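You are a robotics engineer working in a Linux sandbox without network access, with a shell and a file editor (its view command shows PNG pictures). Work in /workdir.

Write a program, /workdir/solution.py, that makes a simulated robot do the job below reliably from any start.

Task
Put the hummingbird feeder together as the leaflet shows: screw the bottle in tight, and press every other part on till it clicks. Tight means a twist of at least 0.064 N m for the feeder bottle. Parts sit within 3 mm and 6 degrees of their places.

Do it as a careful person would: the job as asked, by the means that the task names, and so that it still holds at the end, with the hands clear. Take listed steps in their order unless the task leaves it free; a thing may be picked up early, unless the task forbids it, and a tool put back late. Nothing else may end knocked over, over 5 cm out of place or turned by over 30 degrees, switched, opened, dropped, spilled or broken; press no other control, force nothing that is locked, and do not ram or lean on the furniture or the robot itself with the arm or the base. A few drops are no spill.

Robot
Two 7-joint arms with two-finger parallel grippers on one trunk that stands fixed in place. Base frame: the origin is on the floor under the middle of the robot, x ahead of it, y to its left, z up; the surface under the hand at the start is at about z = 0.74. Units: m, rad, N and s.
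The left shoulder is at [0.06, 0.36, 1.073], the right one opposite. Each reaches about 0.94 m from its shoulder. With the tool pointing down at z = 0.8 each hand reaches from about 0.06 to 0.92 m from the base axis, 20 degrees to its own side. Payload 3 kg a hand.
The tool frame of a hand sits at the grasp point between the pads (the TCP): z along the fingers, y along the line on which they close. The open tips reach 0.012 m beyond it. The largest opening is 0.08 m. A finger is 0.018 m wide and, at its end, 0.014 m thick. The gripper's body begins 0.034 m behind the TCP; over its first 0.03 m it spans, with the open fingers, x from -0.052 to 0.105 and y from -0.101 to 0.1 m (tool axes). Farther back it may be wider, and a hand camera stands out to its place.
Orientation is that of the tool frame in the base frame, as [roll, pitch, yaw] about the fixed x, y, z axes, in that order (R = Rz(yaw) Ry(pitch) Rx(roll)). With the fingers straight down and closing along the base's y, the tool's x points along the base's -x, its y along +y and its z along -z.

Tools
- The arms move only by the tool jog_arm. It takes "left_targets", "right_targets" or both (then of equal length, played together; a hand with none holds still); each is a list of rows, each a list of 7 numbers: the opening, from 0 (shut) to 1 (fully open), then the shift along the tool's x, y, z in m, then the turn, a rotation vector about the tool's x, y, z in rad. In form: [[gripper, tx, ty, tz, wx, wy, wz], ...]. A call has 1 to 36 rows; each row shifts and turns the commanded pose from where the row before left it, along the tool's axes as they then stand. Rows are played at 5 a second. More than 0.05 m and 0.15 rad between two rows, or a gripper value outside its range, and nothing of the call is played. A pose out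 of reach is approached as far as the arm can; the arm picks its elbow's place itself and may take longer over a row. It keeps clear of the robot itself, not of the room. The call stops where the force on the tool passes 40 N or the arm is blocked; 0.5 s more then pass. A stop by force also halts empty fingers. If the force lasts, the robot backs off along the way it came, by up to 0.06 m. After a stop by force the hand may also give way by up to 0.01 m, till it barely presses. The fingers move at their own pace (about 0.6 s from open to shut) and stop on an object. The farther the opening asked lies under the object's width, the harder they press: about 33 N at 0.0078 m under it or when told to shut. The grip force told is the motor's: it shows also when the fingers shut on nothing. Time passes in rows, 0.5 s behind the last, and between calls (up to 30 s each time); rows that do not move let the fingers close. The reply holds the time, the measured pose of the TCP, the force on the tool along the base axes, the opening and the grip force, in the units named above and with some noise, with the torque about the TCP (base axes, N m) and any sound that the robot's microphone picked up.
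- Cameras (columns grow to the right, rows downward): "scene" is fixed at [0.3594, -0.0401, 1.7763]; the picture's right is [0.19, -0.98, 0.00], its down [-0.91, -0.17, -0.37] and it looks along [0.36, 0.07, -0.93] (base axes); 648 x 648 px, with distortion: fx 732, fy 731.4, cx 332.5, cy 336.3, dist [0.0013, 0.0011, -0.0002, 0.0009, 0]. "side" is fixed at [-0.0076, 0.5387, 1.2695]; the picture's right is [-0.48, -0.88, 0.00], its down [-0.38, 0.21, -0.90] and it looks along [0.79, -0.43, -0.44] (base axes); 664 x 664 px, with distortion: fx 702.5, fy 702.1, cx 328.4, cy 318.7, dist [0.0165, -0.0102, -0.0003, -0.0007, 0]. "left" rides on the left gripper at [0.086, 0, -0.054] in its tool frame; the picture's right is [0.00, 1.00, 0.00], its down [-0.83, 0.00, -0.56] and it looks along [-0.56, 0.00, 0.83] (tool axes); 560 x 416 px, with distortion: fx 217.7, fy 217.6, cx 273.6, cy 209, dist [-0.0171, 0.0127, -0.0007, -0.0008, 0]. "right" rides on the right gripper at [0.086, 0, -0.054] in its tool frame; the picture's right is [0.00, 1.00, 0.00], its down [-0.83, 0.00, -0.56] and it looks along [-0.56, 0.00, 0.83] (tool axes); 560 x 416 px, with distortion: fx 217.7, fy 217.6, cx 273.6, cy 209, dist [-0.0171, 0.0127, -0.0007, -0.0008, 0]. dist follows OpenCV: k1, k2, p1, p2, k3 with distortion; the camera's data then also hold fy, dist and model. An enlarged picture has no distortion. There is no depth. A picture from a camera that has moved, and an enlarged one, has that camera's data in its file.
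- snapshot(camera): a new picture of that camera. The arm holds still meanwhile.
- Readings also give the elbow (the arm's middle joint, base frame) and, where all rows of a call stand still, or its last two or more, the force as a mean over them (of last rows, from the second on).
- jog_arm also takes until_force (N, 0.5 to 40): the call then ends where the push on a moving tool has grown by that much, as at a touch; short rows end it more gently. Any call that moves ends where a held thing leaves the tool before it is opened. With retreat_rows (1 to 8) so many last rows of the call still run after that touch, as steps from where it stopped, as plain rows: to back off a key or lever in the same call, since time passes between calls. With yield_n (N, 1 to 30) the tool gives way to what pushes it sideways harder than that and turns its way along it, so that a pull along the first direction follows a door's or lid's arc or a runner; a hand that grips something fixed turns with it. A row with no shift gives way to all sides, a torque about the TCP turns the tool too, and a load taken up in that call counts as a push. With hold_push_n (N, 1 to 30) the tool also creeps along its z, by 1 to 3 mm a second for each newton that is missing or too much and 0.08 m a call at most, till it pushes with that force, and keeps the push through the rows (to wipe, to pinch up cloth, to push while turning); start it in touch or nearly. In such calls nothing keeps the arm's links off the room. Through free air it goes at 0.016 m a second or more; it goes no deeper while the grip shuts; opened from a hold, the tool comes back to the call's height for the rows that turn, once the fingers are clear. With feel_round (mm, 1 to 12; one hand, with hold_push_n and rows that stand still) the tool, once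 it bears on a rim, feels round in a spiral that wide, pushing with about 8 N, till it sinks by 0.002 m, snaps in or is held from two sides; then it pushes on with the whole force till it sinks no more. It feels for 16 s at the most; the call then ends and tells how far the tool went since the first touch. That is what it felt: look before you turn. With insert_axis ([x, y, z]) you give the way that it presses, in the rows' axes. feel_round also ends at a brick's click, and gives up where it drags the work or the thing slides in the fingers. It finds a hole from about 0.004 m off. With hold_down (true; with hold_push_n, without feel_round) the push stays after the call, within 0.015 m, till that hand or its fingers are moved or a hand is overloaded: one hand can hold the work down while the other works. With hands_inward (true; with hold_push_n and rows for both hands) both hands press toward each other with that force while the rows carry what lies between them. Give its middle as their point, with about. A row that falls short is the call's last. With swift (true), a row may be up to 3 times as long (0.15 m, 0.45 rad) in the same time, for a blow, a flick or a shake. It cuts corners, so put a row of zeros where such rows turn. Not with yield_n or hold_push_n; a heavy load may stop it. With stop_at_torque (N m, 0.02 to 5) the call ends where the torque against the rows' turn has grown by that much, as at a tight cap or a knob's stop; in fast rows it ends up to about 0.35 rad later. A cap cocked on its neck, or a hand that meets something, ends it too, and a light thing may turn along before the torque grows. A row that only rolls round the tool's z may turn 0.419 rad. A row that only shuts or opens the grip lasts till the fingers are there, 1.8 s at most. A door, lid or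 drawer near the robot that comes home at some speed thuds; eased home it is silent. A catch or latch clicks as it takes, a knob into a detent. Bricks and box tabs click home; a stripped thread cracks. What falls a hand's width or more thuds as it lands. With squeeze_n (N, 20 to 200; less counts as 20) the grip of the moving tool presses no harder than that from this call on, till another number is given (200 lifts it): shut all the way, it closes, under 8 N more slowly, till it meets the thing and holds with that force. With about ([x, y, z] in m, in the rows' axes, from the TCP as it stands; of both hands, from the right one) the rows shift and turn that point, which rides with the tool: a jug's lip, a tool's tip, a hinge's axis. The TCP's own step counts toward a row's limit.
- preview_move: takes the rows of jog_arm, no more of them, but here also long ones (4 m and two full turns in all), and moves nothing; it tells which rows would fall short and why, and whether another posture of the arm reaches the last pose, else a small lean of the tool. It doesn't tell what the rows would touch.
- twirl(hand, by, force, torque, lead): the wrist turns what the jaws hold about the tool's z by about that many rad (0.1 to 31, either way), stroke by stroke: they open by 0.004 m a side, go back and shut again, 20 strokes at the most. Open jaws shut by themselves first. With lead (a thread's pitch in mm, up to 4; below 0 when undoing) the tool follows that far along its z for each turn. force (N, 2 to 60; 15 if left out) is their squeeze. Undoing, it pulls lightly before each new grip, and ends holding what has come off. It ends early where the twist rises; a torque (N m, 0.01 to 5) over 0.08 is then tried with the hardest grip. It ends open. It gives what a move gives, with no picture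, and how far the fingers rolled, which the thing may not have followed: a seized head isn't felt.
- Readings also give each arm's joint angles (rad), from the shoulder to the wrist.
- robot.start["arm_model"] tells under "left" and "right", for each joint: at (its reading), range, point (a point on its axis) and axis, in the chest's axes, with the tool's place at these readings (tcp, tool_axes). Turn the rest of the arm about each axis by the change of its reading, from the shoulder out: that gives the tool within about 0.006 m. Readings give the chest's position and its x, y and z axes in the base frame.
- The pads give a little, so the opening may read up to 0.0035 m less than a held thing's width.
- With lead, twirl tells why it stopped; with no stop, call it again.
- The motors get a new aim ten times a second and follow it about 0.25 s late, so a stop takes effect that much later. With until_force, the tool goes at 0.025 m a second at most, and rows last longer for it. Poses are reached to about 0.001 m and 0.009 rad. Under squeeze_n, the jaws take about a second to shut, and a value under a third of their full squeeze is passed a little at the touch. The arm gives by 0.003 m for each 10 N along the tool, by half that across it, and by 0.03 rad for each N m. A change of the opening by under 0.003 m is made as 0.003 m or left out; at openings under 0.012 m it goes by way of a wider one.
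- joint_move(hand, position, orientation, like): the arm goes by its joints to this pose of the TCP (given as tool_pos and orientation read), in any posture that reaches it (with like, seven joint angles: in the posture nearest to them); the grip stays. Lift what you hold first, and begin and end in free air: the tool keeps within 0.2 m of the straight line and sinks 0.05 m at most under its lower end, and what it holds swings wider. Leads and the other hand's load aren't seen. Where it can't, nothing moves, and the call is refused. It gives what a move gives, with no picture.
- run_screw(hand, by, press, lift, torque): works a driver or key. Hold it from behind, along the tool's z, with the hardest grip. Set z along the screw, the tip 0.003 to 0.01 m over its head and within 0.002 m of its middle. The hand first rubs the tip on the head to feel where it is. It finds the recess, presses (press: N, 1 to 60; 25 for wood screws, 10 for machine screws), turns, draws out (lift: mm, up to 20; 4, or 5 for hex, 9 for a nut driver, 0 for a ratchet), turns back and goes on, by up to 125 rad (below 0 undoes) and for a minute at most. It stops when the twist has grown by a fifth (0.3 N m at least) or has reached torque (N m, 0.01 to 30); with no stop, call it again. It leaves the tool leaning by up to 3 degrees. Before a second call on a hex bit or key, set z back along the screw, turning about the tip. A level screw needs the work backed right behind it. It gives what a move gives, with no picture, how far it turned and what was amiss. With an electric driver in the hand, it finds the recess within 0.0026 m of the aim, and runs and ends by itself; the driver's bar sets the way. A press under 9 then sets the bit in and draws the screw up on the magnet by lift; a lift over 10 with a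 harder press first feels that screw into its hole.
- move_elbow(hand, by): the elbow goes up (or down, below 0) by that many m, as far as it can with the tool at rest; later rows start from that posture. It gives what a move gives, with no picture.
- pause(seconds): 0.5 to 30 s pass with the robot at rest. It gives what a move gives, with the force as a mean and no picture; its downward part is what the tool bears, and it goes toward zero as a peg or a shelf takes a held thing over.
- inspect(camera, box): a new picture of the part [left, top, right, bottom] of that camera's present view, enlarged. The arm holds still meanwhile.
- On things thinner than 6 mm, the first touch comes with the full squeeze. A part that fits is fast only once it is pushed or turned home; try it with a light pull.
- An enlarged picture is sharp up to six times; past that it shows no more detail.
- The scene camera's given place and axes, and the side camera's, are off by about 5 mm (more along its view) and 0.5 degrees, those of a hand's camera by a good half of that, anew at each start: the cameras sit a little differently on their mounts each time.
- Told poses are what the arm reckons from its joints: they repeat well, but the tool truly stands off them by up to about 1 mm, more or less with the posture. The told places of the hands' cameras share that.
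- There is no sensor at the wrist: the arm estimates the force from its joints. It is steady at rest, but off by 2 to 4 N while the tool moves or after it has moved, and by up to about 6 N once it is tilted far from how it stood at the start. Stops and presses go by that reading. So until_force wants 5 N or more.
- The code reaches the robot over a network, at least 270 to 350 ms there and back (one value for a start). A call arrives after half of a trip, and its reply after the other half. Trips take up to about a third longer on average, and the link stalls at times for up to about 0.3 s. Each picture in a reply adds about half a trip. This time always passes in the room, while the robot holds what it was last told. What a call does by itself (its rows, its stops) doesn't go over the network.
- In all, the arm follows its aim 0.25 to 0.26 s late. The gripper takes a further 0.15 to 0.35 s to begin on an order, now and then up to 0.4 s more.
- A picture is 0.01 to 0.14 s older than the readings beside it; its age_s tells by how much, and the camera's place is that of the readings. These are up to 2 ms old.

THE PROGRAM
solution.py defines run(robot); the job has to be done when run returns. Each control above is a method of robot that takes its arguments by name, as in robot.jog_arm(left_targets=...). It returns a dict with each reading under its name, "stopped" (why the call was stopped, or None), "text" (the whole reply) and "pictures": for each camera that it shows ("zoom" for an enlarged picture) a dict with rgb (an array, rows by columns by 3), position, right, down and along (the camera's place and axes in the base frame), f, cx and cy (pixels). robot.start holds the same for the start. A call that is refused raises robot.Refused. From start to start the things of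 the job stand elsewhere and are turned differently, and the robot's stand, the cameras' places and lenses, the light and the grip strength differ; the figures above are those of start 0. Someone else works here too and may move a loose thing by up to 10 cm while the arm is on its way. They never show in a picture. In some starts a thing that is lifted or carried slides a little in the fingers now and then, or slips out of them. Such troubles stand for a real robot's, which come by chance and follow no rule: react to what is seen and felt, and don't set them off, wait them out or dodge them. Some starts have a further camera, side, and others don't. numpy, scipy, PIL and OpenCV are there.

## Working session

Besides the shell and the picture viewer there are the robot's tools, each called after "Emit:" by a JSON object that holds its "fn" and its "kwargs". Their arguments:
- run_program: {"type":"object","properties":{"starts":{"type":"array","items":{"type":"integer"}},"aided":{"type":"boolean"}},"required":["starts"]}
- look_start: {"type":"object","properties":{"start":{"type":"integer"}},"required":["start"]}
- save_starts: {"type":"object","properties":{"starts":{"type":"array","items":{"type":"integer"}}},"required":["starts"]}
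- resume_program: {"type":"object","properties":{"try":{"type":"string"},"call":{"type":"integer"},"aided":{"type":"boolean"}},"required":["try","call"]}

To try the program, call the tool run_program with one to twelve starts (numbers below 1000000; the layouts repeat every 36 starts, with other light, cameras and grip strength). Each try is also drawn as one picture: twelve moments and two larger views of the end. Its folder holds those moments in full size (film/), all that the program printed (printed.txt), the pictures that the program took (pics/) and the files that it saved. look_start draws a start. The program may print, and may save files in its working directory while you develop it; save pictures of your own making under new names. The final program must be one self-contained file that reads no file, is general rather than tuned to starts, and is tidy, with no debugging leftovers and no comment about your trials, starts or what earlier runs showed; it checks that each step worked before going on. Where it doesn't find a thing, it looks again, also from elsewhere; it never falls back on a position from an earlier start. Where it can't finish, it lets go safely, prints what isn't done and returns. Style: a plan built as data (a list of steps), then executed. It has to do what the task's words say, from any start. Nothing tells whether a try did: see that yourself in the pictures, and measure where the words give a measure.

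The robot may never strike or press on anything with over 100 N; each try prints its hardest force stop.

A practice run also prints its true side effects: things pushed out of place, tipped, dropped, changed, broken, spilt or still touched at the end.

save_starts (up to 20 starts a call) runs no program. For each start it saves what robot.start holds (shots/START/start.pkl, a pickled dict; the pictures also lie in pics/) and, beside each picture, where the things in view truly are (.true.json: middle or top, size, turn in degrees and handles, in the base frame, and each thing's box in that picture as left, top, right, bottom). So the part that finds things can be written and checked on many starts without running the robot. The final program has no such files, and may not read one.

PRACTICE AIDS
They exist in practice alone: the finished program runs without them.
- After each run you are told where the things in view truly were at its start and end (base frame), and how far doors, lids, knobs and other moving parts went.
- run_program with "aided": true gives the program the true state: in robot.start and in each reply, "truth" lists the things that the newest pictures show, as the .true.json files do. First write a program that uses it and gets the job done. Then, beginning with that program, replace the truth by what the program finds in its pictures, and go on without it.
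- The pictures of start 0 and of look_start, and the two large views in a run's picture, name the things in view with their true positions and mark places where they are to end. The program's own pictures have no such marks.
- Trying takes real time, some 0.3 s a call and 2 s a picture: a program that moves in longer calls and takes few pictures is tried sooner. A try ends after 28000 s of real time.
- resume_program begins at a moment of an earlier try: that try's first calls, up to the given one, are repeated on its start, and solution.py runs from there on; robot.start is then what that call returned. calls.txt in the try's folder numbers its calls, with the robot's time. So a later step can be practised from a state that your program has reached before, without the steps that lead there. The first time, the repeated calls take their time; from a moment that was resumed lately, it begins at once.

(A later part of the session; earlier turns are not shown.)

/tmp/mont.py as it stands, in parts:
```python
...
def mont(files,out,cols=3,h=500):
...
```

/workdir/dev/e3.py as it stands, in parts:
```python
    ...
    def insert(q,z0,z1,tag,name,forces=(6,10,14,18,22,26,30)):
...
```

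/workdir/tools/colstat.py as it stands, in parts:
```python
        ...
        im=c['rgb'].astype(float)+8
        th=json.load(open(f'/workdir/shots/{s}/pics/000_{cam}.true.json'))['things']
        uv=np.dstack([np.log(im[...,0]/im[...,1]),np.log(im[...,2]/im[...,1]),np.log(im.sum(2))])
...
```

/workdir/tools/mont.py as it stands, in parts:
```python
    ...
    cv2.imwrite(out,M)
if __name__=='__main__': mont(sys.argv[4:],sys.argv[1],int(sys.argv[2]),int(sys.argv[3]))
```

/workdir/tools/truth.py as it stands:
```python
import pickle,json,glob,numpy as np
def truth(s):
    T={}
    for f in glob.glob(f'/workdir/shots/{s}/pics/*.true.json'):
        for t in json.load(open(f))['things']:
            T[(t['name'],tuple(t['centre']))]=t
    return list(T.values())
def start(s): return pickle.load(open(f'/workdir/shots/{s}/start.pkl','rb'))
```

```bash
cd /workdir; sed -i "s/\['things'\]$/['things']; th=[t for t in th if 'box' in t]/" tools/colstat.py; python3 -W ignore tools/colstat.py 2>&1 | tail -40; python3 - <<'E'
import pickle,numpy as np
np.set_printoptions(precision=4,suppress=True)
for s in (24,16):
    D=pickle.load(open(f'/workdir/runs/012_start{s}/data.pkl','rb'))
    for h in ('left','right'):
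        for d in [d for d in D if d['hand']==h][2:6]:
            c=d['pic']; R=d['R']; im=c['rgb'].astype(float)+8
            print(h,R.T@(c['position']-d['p']),R.T@c['right'],R.T@c['along'],c['f'],c['cx'],c['cy'],c['rgb'].shape,np.median(im.reshape(-1,3),0))
E
python3 - <<'E'
import sys; sys.path.insert(0,'/workdir/tools')
from truth import *
for s in range(0,36,4):
    d=start(s); print([(k,c['rgb'].shape[:2],c['f'],c['cx'],c['cy']) for k,c in d['pictures'].items() if k in('left','scene')])
E
```

```text
table 144
    u [-0.21 -0.19 -0.19 -0.14 -0.1  -0.09 -0.01]
    v [-0.41 -0.36 -0.34 -0.3  -0.25 -0.24 -0.2 ]
    L [5.77 5.86 5.9  6.05 6.19 6.25 6.51]
nectar dish 144
    u [0.75 1.21 1.61 1.76 1.9  1.93 2.03]
    v [-0.73 -0.66 -0.62 -0.49 -0.27  0.07  0.21]
    L [-0.97 -0.91 -0.9  -0.83 -0.68 -0.61 -0.15]
feeder cover 142
    u [0.61 1.11 1.33 1.67 1.78 1.82 1.89]
    v [-0.89 -0.61 -0.55 -0.35 -0.03  0.06  0.22]
    L [-1.16 -0.78 -0.75 -0.61 -0.41 -0.38 -0.19]
feeder flower 509
    u [0.05 0.14 0.15 0.16 0.17 0.18 0.19]
    v [-0.09  0.15  0.16  0.19  0.22  0.22  0.25]
    L [-0.56  0.22  0.26  0.37  0.45  0.48  0.6 ]
bee guard 528
    u [-0.18  0.27  0.29  0.32  0.34  0.35  0.45]
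    v [-2.35 -2.04 -1.97 -1.65 -1.16 -0.23  0.26]
    L [-0.79 -0.58 -0.53 -0.34 -0.13 -0.08  0.34]
feeder bottle 135
    u [-0.2  -0.16 -0.15 -0.12 -0.1  -0.09  0.43]
    v [0.16 0.18 0.2  0.24 0.27 0.28 0.31]
    L [-0.32 -0.26 -0.24 -0.11  0.01  0.08  0.4 ]
hanger cap 130
    u [-0.01  1.25  1.38  1.55  1.66  1.68  1.78]
    v [-0.85 -0.75 -0.69 -0.54 -0.3  -0.22  0.21]
    L [-0.94 -0.76 -0.72 -0.58 -0.45 -0.38  0.28]
draining peg 136
    u [0.27 0.32 0.34 0.38 0.4  0.41 0.5 ]
    v [-0.45 -0.4  -0.38 -0.29 -0.24 -0.21 -0.2 ]
    L [-0.6  -0.27 -0.23 -0.13 -0.03 -0.02  0.04]
leaflet 8
    u [0.11 0.11 0.12 0.16 0.18 0.18 0.18]
    v [0.14 0.15 0.16 0.19 0.21 0.21 0.21]
    L [0.02 0.13 0.24 0.5  0.51 0.52 0.53]
left [ 0.0856 -0.001  -0.0551] [ 0.0004  1.     -0.0001] [-0.5615  0.0003  0.8275] 217.7 273.6 209.0 (416, 560, 3) [102. 110.  83.]
left [ 0.0856 -0.0009 -0.055 ] [ 0.0004  1.     -0.0003] [-0.5615  0.0004  0.8275] 361.9 278.9 212.3 (414, 560, 3) [129. 108.  79.]
left [ 0.085   0.0004 -0.0551] [0.0004 1.     0.0017] [-0.5604 -0.0012  0.8283] 217.7 273.6 209.0 (416, 560, 3) [107. 114.  85.]
left [ 0.085   0.0003 -0.055 ] [0.0007 1.     0.0018] [-0.5604 -0.0012  0.8283] 387.1 279.7 178.6 (414, 560, 3) [119. 107.  78.]
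right [ 0.0866  0.0001 -0.0546] [ 0.0002  1.     -0.0001] [-0.5608  0.0001  0.8279] 217.7 273.6 209.0 (416, 560, 3) [157. 160. 122.]
right [ 0.0866  0.     -0.0546] [ 0.0002  1.     -0.    ] [-0.5608  0.0001  0.8279] 285.9 279.6 221.5 (414, 560, 3) [173. 165. 125.]
right [ 0.0863 -0.0007 -0.0544] [0.0013 1.     0.0003] [-0.5621  0.0004  0.8271] 217.7 273.6 209.0 (416, 560, 3) [159. 171. 133.]
right [ 0.0863 -0.0008 -0.0545] [0.0016 1.     0.0002] [-0.562   0.0007  0.8271] 305.3 279.6 194.4 (414, 560, 3) [169. 166. 123.]
left [ 0.0864  0.0015 -0.0554] [-0.0001  1.      0.0001] [-0.5627 -0.0002  0.8267] 217.7 273.6 209.0 (416, 560, 3) [126. 150. 114.]
left [ 0.0864  0.0016 -0.0555] [-0.0002  1.      0.    ] [-0.5627 -0.0001  0.8267] 1526.5 287.6 252.3 (414, 560, 3) [108. 134.  96.]
left [ 0.0875 -0.0001 -0.0552] [0.001 1.    0.001] [-0.5633 -0.0004  0.8263] 217.7 273.6 209.0 (416, 560, 3) [124. 148. 111.]
left [ 0.0875 -0.0001 -0.0552] [0.0013 1.     0.0009] [-0.5633 -0.0001  0.8263] 1634.5 288.2 90.2 (414, 560, 3) [ 90. 112.  81.]
right [ 0.0857 -0.0004 -0.0547] [-0.0012  1.     -0.0014] [-0.5637  0.0005  0.826 ] 217.7 273.6 209.0 (416, 560, 3) [143. 146. 106.]
right [ 0.0858 -0.0005 -0.0547] [-0.0011  1.     -0.0015] [-0.5638  0.0006  0.826 ] 288.7 280.9 225.0 (414, 560, 3) [103.  91.  59.]
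right [ 0.0858 -0.     -0.0545] [ 0.0017  1.     -0.0011] [-0.5617  0.0019  0.8274] 217.7 273.6 209.0 (416, 560, 3) [143. 151. 114.]
right [ 0.0857 -0.0001 -0.0545] [ 0.0021  1.     -0.001 ] [-0.5617  0.002   0.8273] 306.3 281.7 195.0 (414, 560, 3) [106. 100.  67.]
[('scene', (648, 648), 732.0, 332.5, 336.3), ('left', (416, 560), 217.7, 273.6, 209.0)]
[('scene', (648, 648), 839.3, 332.5, 336.3), ('left', (416, 560), 217.7, 273.6, 209.0)]
[('scene', (648, 648), 892.1, 332.5, 336.3), ('left', (416, 560), 217.7, 273.6, 209.0)]
[('scene', (648, 648), 577.6, 332.5, 336.3), ('left', (416, 560), 217.7, 273.6, 209.0)]
[('scene', (648, 648), 892.1, 332.5, 336.3), ('left', (416, 560), 217.7, 273.6, 209.0)]
[('scene', (648, 648), 555.6, 332.5, 336.3), ('left', (416, 560), 217.7, 273.6, 209.0)]
[('scene', (648, 648), 629.0, 332.5, 336.3), ('left', (416, 560), 217.7, 273.6, 209.0)]
[('scene', (648, 648), 581.6, 332.5, 336.3), ('left', (416, 560), 217.7, 273.6, 209.0)]
[('scene', (648, 648), 664.3, 332.5, 336.3), ('left', (416, 560), 217.7, 273.6, 209.0)]
```

```bash
mkdir -p /workdir/src; cd /workdir; cat > dev/geo.py <<'E'
"""Bundle fit of part geometry, part poses and hand-eye error on the collected views."""
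import sys,pickle,numpy as np,cv2
from scipy.spatial.transform import Rotation as Rot
from scipy.optimize import least_squares
np.set_printoptions(precision=4,suppress=True,linewidth=200)
def lathe(prof,n=48,at=(0,0)):
    a=np.arange(n)*2*np.pi/n
    return np.vstack([np.c_[at[0]+r*np.cos(a),at[1]+r*np.sin(a),np.full(n,z)] for r,z in prof])
BALL=np.array([[np.cos(a)*np.cos(b),np.sin(a)*np.cos(b),np.sin(b)] for b in np.radians(np.arange(-75,76,25)) for a in np.radians(np.arange(0,360,30))]+[[0,0,1],[0,0,-1]])
def pol(r,a,z=0): return np.array([r*np.cos(a),r*np.sin(a),z])
G={'nectar dish':dict(r0=.068,r1=.069,h=.022,R=.098,t=.0035,zr=.016,w=.0035,zs=.016,ts=.002),
 'feeder cover':dict(r=.074,r1=.074,h=.010),
 'feeder flower':dict(ro=.009,rp=.0075,z0=.001,z1=.009,c=.001,rs=.0055,hs=.0172),
 'bee guard':dict(r=.0086,h=.008),
 'hanger cap':dict(r=.019,h=.018),
 'draining peg':dict(r=.04,h=.011,c=.0015,rp=.009,hp=.038,rt=.007),
 'feeder bottle':dict(rn=.013,zn=.035,r=.028,zs=.058,zb=.136,rc=.022,zc=.143,rs=.007,L=.153)}
def pieces(name,g):
    if name=='nectar dish':
        P=[lathe([(g['r0'],0),(g['r1'],g['h'])],96)]
        N=NSEG
        for k in range(N): P.append(np.vstack([pol(g['R'],(k+j)*2*np.pi/N,g['zr'])+BALL*g['t'] for j in (0,1)]))
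        for k in range(4):
            P.append(np.array([[x,y,z] for x in (.066,.097) for y in (-g['w'],g['w']) for z in (g['zs']-g['ts'],g['zs']+g['ts'])])@Rot.from_rotvec([0,0,np.pi/4+k*np.pi/2]).as_matrix().T)
        return P,[lathe([(.018,0),(.018,.042)])]
    if name=='feeder cover': return [lathe([(g['r'],0),(g['r1'],g['h'])],96)],[lathe([(.022,0),(.022,.025)])]+[lathe([(.005,0),(.005,.02)],12,pol(.0505,k*np.pi/2)) for k in range(4)]
    if name=='feeder flower':
        return [lathe([(g['rp'],g['z0']),(g['rp'],g['z1']),(g['rp']-g['c'],g['z1']+g['c'])],32,pol(g['ro'],k*2*np.pi/5)) for k in range(5)]+[lathe([(g['rs'],.005),(g['rs'],g['hs']),(g['rs']-.0013,g['hs']+.0013)],32)],[lathe([(.009,0),(.009,.01)])]
    if name=='bee guard': return [lathe([(g['r'],0),(g['r'],g['h'])])],[lathe([(.0083,.009),(.007,.013),(.004,.0158),(.001,.0167)])]
    if name=='hanger cap': return [lathe([(g['r'],0),(g['r'],g['h'])])],[BALL*.011+[0,0,.03]]
    if name=='draining peg': return [lathe([(g['r'],0),(g['r'],g['h']),(g['r']-g['c'],g['h']+g['c'])],96),lathe([(g['rp'],.01),(g['rp'],g['hp']),(g['rt'],.042)])],[]
    if name=='feeder bottle':
        return [lathe([(g['rn'],0),(g['rn'],g['zn'])]),lathe([(g['rn'],g['zn']),(g['r'],g['zs']),(g['r'],g['zb']),(g['rc'],g['zc'])]),lathe([(g['rs'],.14),(g['rs'],g['L'])])],[]
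NSEG=24
def proj(c,fix,P):
    A=np.array([c['right'],c['down'],c['along']]); X=((P-c['position'])@A.T-fix[:3])@Rot.from_rotvec(fix[3:]).as_matrix()
    x=X[:,0]/X[:,2]; y=X[:,1]/X[:,2]
    if 'dist' in c:
        k1,k2,p1,p2,_=c['dist']; r=x*x+y*y; s=1+k1*r+k2*r*r
        x,y=x*s+2*p1*x*y+p2*(r+2*x*x),y*s+p1*(r+2*y*y)+2*p2*x*y
    return np.c_[c['cx']+c['f']*x,c['cy']+c.get('fy',c['f'])*y]
def ramp(x,a,b): return np.clip((x-a)/(b-a),0,1)
def cls(name,rgb,t0):
    im=rgb+8; u=np.log(im[...,0]/im[...,1])-t0[0]; v=np.log(im[...,2]/im[...,1])-t0[1]; L=np.log(im.sum(-1))-t0[2]
    if name in('nectar dish','feeder cover','hanger cap'): return ramp(u,.5,.9)
    if name=='feeder flower': return ramp(u,.04,.11)*ramp(v,.03,.1)*ramp(L,-1,-.6)
    if name=='bee guard': return ramp(-v,.4,.8)
    if name=='draining peg': return ramp(u,.14,.26)
    return ramp(v-u,.1,.26)*ramp(-u,-.06,0)
def world(name,pose,P):
    if name=='feeder bottle':
        return (P-[0,0,.0765])@(Rot.from_rotvec([0,0,pose[3]])*Rot.from_rotvec([0,-np.pi/2,0])).as_matrix().T+pose[:3]
    return P@Rot.from_rotvec([0,0,pose[3]]).as_matrix().T+pose[:3]
def measure(d,name,pose,g,fix,t0,mm):
    c=d['pic']; H,W=c['rgb'].shape[:2]; P,hid=pieces(name,g); mask=np.zeros((H,W),np.uint8); S=[]; o=0
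    for k,p in enumerate(P+hid):
        q=proj(c,fix,world(name,pose,p)); idx=cv2.convexHull(q.astype(np.float32),returnPoints=False)[:,0]
        cv2.fillConvexPoly(mask,np.round(q[idx]*16).astype(np.int32),1,8,4)
        if k<len(P):
            a=q[idx]; b=np.roll(a,-1,0); ln=np.linalg.norm(b-a,axis=1); cs=np.r_[0,np.cumsum(ln)]
            s=np.arange(3,cs[-1],7.); j=np.searchsorted(cs,s,side='right')-1; w=(s-cs[j])/ln[j]
            n=np.c_[(b-a)[j,1],-(b-a)[j,0]]/ln[j,None]; x=a[j]+(b-a)[j]*w[:,None]
            if ((x-a.mean(0))*n).sum()<0: n=-n
            S.append(np.c_[o+idx[j],o+np.roll(idx,-1)[j],w,x,n]); o+=len(p)
    S=np.vstack(S); x=S[:,3:5]; n=S[:,5:7]; pr=np.round(x+2.5*n).astype(int)
    ok=(pr[:,0]>4)&(pr[:,0]<W-4)&(pr[:,1]>4)&(pr[:,1]<H-4); S=S[ok]; pr=pr[ok]; S=S[mask[pr[:,1],pr[:,0]]==0]; x=S[:,3:5]; n=S[:,5:7]
    scale=c['f']/np.linalg.norm(pose[:3]-c['position']); w=int(mm*.001*scale)+2; k=3 if scale<5000 else 5
    t=np.arange(-w-k,w+k+1); X=(x[:,None]+t[None,:,None]*n[:,None]).astype(np.float32)
    im=cv2.GaussianBlur(c['rgb'].astype(np.float32),(0,0),.7); prof=cv2.remap(im,X[...,0],X[...,1],cv2.INTER_LINEAR,borderMode=cv2.BORDER_REPLICATE)
    s=cls(name,prof,t0); cs=np.c_[np.zeros(len(s)),np.cumsum(s,1)]; i=np.arange(k,len(t)-k)
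    E=((cs[:,i]-cs[:,i-k])-(cs[:,i+k+1]-cs[:,i+1]))/k; j=np.argmax(E-.15*np.abs(t[i])/w,1); r=np.arange(len(j)); e=E[r,j]; j=i[j]
    win=prof[r[:,None],j[:,None]+np.arange(-k,k+1)]; a=win[:,:1]; b=win[:,-1:]
    al=np.clip(((win-b)*(a-b)).sum(2)/(((a-b)**2).sum(2)+1e-6),0,1); off=t[j]-k+al.sum(1)-.5
    out=win[:,-1]+8; tab=(np.abs(np.log(out[:,0]/out[:,1])-t0[0])<.15)&(np.abs(np.log(out[:,2]/out[:,1])-t0[1])<.3)&(np.log(out.sum(1))-t0[2]>-1)
    ok=(e>.6)&tab
    return dict(i=S[ok,0].astype(int),j=S[ok,1].astype(int),w=S[ok,2:3],n=n[ok],e=(x+off[:,None]*n)[ok],scale=scale,all=x)
if __name__=='__main__':
    data=[]; fixes={}; poses={}; T0={}
    for s in (24,16,20):
        for d in pickle.load(open(f'/workdir/runs/012_start{s}/data.pkl','rb')):
            key=(s,d['hand']); d['key']=key
            if d['tag']!='survey' and 'dist' in d['pic'] and key not in T0:
                im=d['pic']['rgb'][100:260].reshape(-1,3)+8.; uv=np.c_[np.log(im[:,0]/im[:,1]),np.log(im[:,2]/im[:,1]),np.log(im.sum(1))]
                T0[key]=np.median(uv[(np.abs(uv[:,0]+.14)<.12)&(np.abs(uv[:,1]+.3)<.15)],0)
            if d['tag']=='survey' or 'dist' in d['pic']: continue
            t=[t for t in d['truth'] if t['name']==d['tag'] and np.linalg.norm(t['centre']-d['centre'])<.003]
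            if not t: continue
            t=t[0]; fixes[key]=np.zeros(6); d['pk']=(s,d['hand'],d['tag'])
            poses[d['pk']]=np.array([*t['centre'][:2],.768 if d['tag']=='feeder bottle' else .74,np.radians(t['yaw'])]); data.append(d)
    pose0={k:v.copy() for k,v in poses.items()}
    fk=list(fixes); pk=list(poses); gk=[(n,k) for n in G for k in G[n]]; g0=np.array([G[n][k] for n,k in gk])
    def unpack(x):
        o=0
        for k in fk: fixes[k]=x[o:o+6]; o+=6
        for k in pk: poses[k]=x[o:o+4]; o+=4
        for n,k in gk: G[n][k]=x[o]; o+=1
        return x[o:].reshape(-1,3)
    x=np.r_[np.zeros(6*len(fk)),np.concatenate([poses[k] for k in pk]),g0,np.zeros(3*len(data))]; x0=x.copy()
    for it,mm in enumerate((5,4,3,2,1.5,1,1,1)):
        jit=unpack(x)
        M=[measure(d,d['tag'],poses[d['pk']]+[*jit[i],0],G[d['tag']],fixes[d['key']],T0[d['key']],mm) for i,d in enumerate(data)]
        sig=np.r_[np.tile([.003]*3+[.006]*3,len(fk)),np.tile([.002,.002,.0005,.05],len(pk)),np.full(len(gk),.0015 if it>1 else 1e-5),np.full(3*len(data),.00015)]
        def res(i,x):
            jit=unpack(x); d=data[i]; m=M[i]; P=np.vstack(pieces(d['tag'],G[d['tag']])[0]); P=P[m['i']]*(1-m['w'])+P[m['j']]*m['w']
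            return ((proj(d['pic'],fixes[d['key']],world(d['tag'],poses[d['pk']]+[*jit[i],0],P))-m['e'])*m['n']).sum(1)/m['scale']
        Hs=np.diag(1/sig**2); gr=(x-x0)/sig**2; rms={}
        for i,d in enumerate(data):
            r=res(i,x); cols=list(range(6*fk.index(d['key']),6*fk.index(d['key'])+6))+[6*len(fk)+4*pk.index(d['pk'])+j for j in range(4)]+[6*len(fk)+4*len(pk)+j for j,(n,k) in enumerate(gk) if n==d['tag']]+[len(x)-3*len(data)+3*i+j for j in range(3)]
            J=np.array([(res(i,x+1e-6*(np.arange(len(x))==c))-r)/1e-6 for c in cols]).T
            w=1/(1+(r/(mm*.0003))**2)/.0003**2*min(1,60/max(1,len(r))); Hs[np.ix_(cols,cols)]+=J.T@(J*w[:,None]); gr[cols]+=J.T@(w*r); rms.setdefault(d['tag'],[]).append(np.median(np.abs(r))*1e3 if len(r) else np.nan)
        x=x-np.linalg.solve(Hs,gr); print(it,{k:round(np.nanmean(v),3) for k,v in rms.items()})
    jit=unpack(x); print('jitter',jit.std(0))
    for k in fk: print(k,fixes[k])
    for k in pk: print(k,(poses[k]-pose0[k]))
    for n in G: print(n,{k:round(float(v)*1e3,2) for k,v in G[n].items()})
    sys.path.insert(0,'/workdir/tools'); from mont import mont
    ims=[]
    for n in G:
        for i in [i for i,d in enumerate(data) if d['tag']==n][4:5]:
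            d=data[i]; m=measure(d,n,poses[d['pk']]+[*jit[i],0],G[n],fixes[d['key']],T0[d['key']],1); im=d['pic']['rgb'][:,:,::-1].copy()
            for p in m['all']: cv2.circle(im,tuple(np.round(p*16).astype(int)),20,(255,0,0),-1,cv2.LINE_AA,4)
            ims.append(im)
    mont(ims,'/tmp/a.png',4,380)
    pickle.dump((fixes,poses,T0),open('/workdir/dev/geo.pkl','wb'))
E
time python3 dev/geo.py
```

```text
0 {'feeder cover': np.float64(2.788), 'feeder flower': np.float64(1.599), 'nectar dish': np.float64(2.702), 'bee guard': np.float64(0.756), 'hanger cap': np.float64(0.898), 'draining peg': np.float64(1.055), 'feeder bottle': np.float64(1.351)}
1 {'feeder cover': np.float64(0.119), 'feeder flower': np.float64(0.385), 'nectar dish': np.float64(1.126), 'bee guard': np.float64(0.222), 'hanger cap': np.float64(0.089), 'draining peg': np.float64(0.12), 'feeder bottle': np.float64(0.831)}
2 {'feeder cover': np.float64(0.056), 'feeder flower': np.float64(0.259), 'nectar dish': np.float64(0.404), 'bee guard': np.float64(0.197), 'hanger cap': np.float64(0.082), 'draining peg': np.float64(0.108), 'feeder bottle': np.float64(0.758)}
3 {'feeder cover': np.float64(0.049), 'feeder flower': np.float64(0.1), 'nectar dish': np.float64(0.121), 'bee guard': np.float64(0.024), 'hanger cap': np.float64(0.049), 'draining peg': np.float64(0.056), 'feeder bottle': np.float64(0.406)}
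4 {'feeder cover': np.float64(0.048), 'feeder flower': np.float64(0.061), 'nectar dish': np.float64(0.109), 'bee guard': np.float64(0.019), 'hanger cap': np.float64(0.048), 'draining peg': np.float64(0.053), 'feeder bottle': np.float64(0.37)}
5 {'feeder cover': np.float64(0.05), 'feeder flower': np.float64(0.054), 'nectar dish': np.float64(0.105), 'bee guard': np.float64(0.02), 'hanger cap': np.float64(0.045), 'draining peg': np.float64(0.054), 'feeder bottle': np.float64(0.348)}
6 {'feeder cover': np.float64(0.05), 'feeder flower': np.float64(0.053), 'nectar dish': np.float64(0.102), 'bee guard': np.float64(0.019), 'hanger cap': np.float64(0.043), 'draining peg': np.float64(0.054), 'feeder bottle': np.float64(0.333)}
7 {'feeder cover': np.float64(0.05), 'feeder flower': np.float64(0.052), 'nectar dish': np.float64(0.102), 'bee guard': np.float64(0.02), 'hanger cap': np.float64(0.043), 'draining peg': np.float64(0.053), 'feeder bottle': np.float64(0.315)}
jitter [0.0001 0.0001 0.0001]
(24, 'left') [ 0.     -0.002   0.0061 -0.0016  0.0018  0.0002]
(24, 'right') [ 0.0012 -0.0004 -0.001  -0.0015  0.0007  0.0059]
(16, 'left') [-0.0005  0.0013  0.0012  0.0015  0.0006  0.0004]
(16, 'right') [-0.0006  0.0001  0.0027 -0.0032  0.0016 -0.0026]
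(20, 'left') [ 0.0003  0.0031 -0.002  -0.0005 -0.0056  0.0008]
(20, 'right') [ 0.     -0.0015 -0.0014 -0.0005 -0.0024  0.0048]
(24, 'left', 'feeder cover') [ 0.0001 -0.0001 -0.0001 -0.0039]
(24, 'left', 'feeder flower') [ 0.0004 -0.0008  0.0002 -0.0047]
(24, 'right', 'nectar dish') [-0.0007  0.0003 -0.0001  0.0083]
(24, 'right', 'bee guard') [-0.0004  0.0009 -0.0001  0.003 ]
(24, 'right', 'hanger cap') [-0.0004  0.0001  0.      0.0284]
(24, 'right', 'draining peg') [-0.0009  0.0007  0.0002 -0.0031]
(24, 'right', 'feeder bottle') [-0.0015  0.001  -0.      0.0027]
(16, 'left', 'feeder flower') [-0.0001  0.0012  0.      0.0026]
(16, 'right', 'nectar dish') [ 0.0006 -0.0004 -0.0003 -0.0002]
(16, 'right', 'feeder flower') [ 0.0006 -0.0005  0.0002  0.0012]
(16, 'right', 'bee guard') [ 0.0006 -0.0006  0.      0.0015]
(16, 'right', 'hanger cap') [ 0.0005 -0.0007 -0.0001 -0.0097]
(16, 'right', 'draining peg') [ 0.0006 -0.0002  0.0001  0.0027]
(16, 'right', 'feeder bottle') [ 0.0005 -0.0007  0.0001  0.0013]
(20, 'left', 'feeder cover') [ 0.0006 -0.0005 -0.0002  0.0061]
(20, 'left', 'feeder flower') [ 0.001  -0.0002  0.0001 -0.0043]
(20, 'right', 'nectar dish') [-0.0004 -0.0002  0.     -0.0042]
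(20, 'right', 'bee guard') [ 0.0006 -0.0002  0.0001  0.0076]
(20, 'right', 'hanger cap') [ 0.0004 -0.0006  0.     -0.0088]
(20, 'right', 'draining peg') [-0.     -0.0004  0.0002 -0.0064]
(20, 'right', 'feeder bottle') [-0.0001 -0.0004 -0.0004 -0.0039]
nectar dish {'r0': 67.81, 'r1': 69.98, 'h': 24.33, 'R': 97.06, 't': 3.29, 'zr': 12.35, 'w': 3.64, 'zs': 12.31, 'ts': 3.01}
feeder cover {'r': 73.63, 'r1': 73.96, 'h': 10.25}
feeder flower {'ro': 7.82, 'rp': 8.71, 'z0': 3.01, 'z1': 11.15, 'c': 0.29, 'rs': 5.58, 'hs': 17.47}
bee guard {'r': 9.0, 'h': 9.22}
hanger cap {'r': 18.93, 'h': 17.28}
draining peg {'r': 39.94, 'h': 11.93, 'c': 2.42, 'rp': 9.51, 'hp': 37.89, 'rt': 7.01}
feeder bottle {'rn': 13.5, 'zn': 32.81, 'r': 26.9, 'zs': 54.02, 'zb': 136.46, 'rc': 23.74, 'zc': 140.36, 'rs': 7.81, 'L': 151.85}
real	0m10.044s
user	0m8.377s
sys	0m0.930s
```

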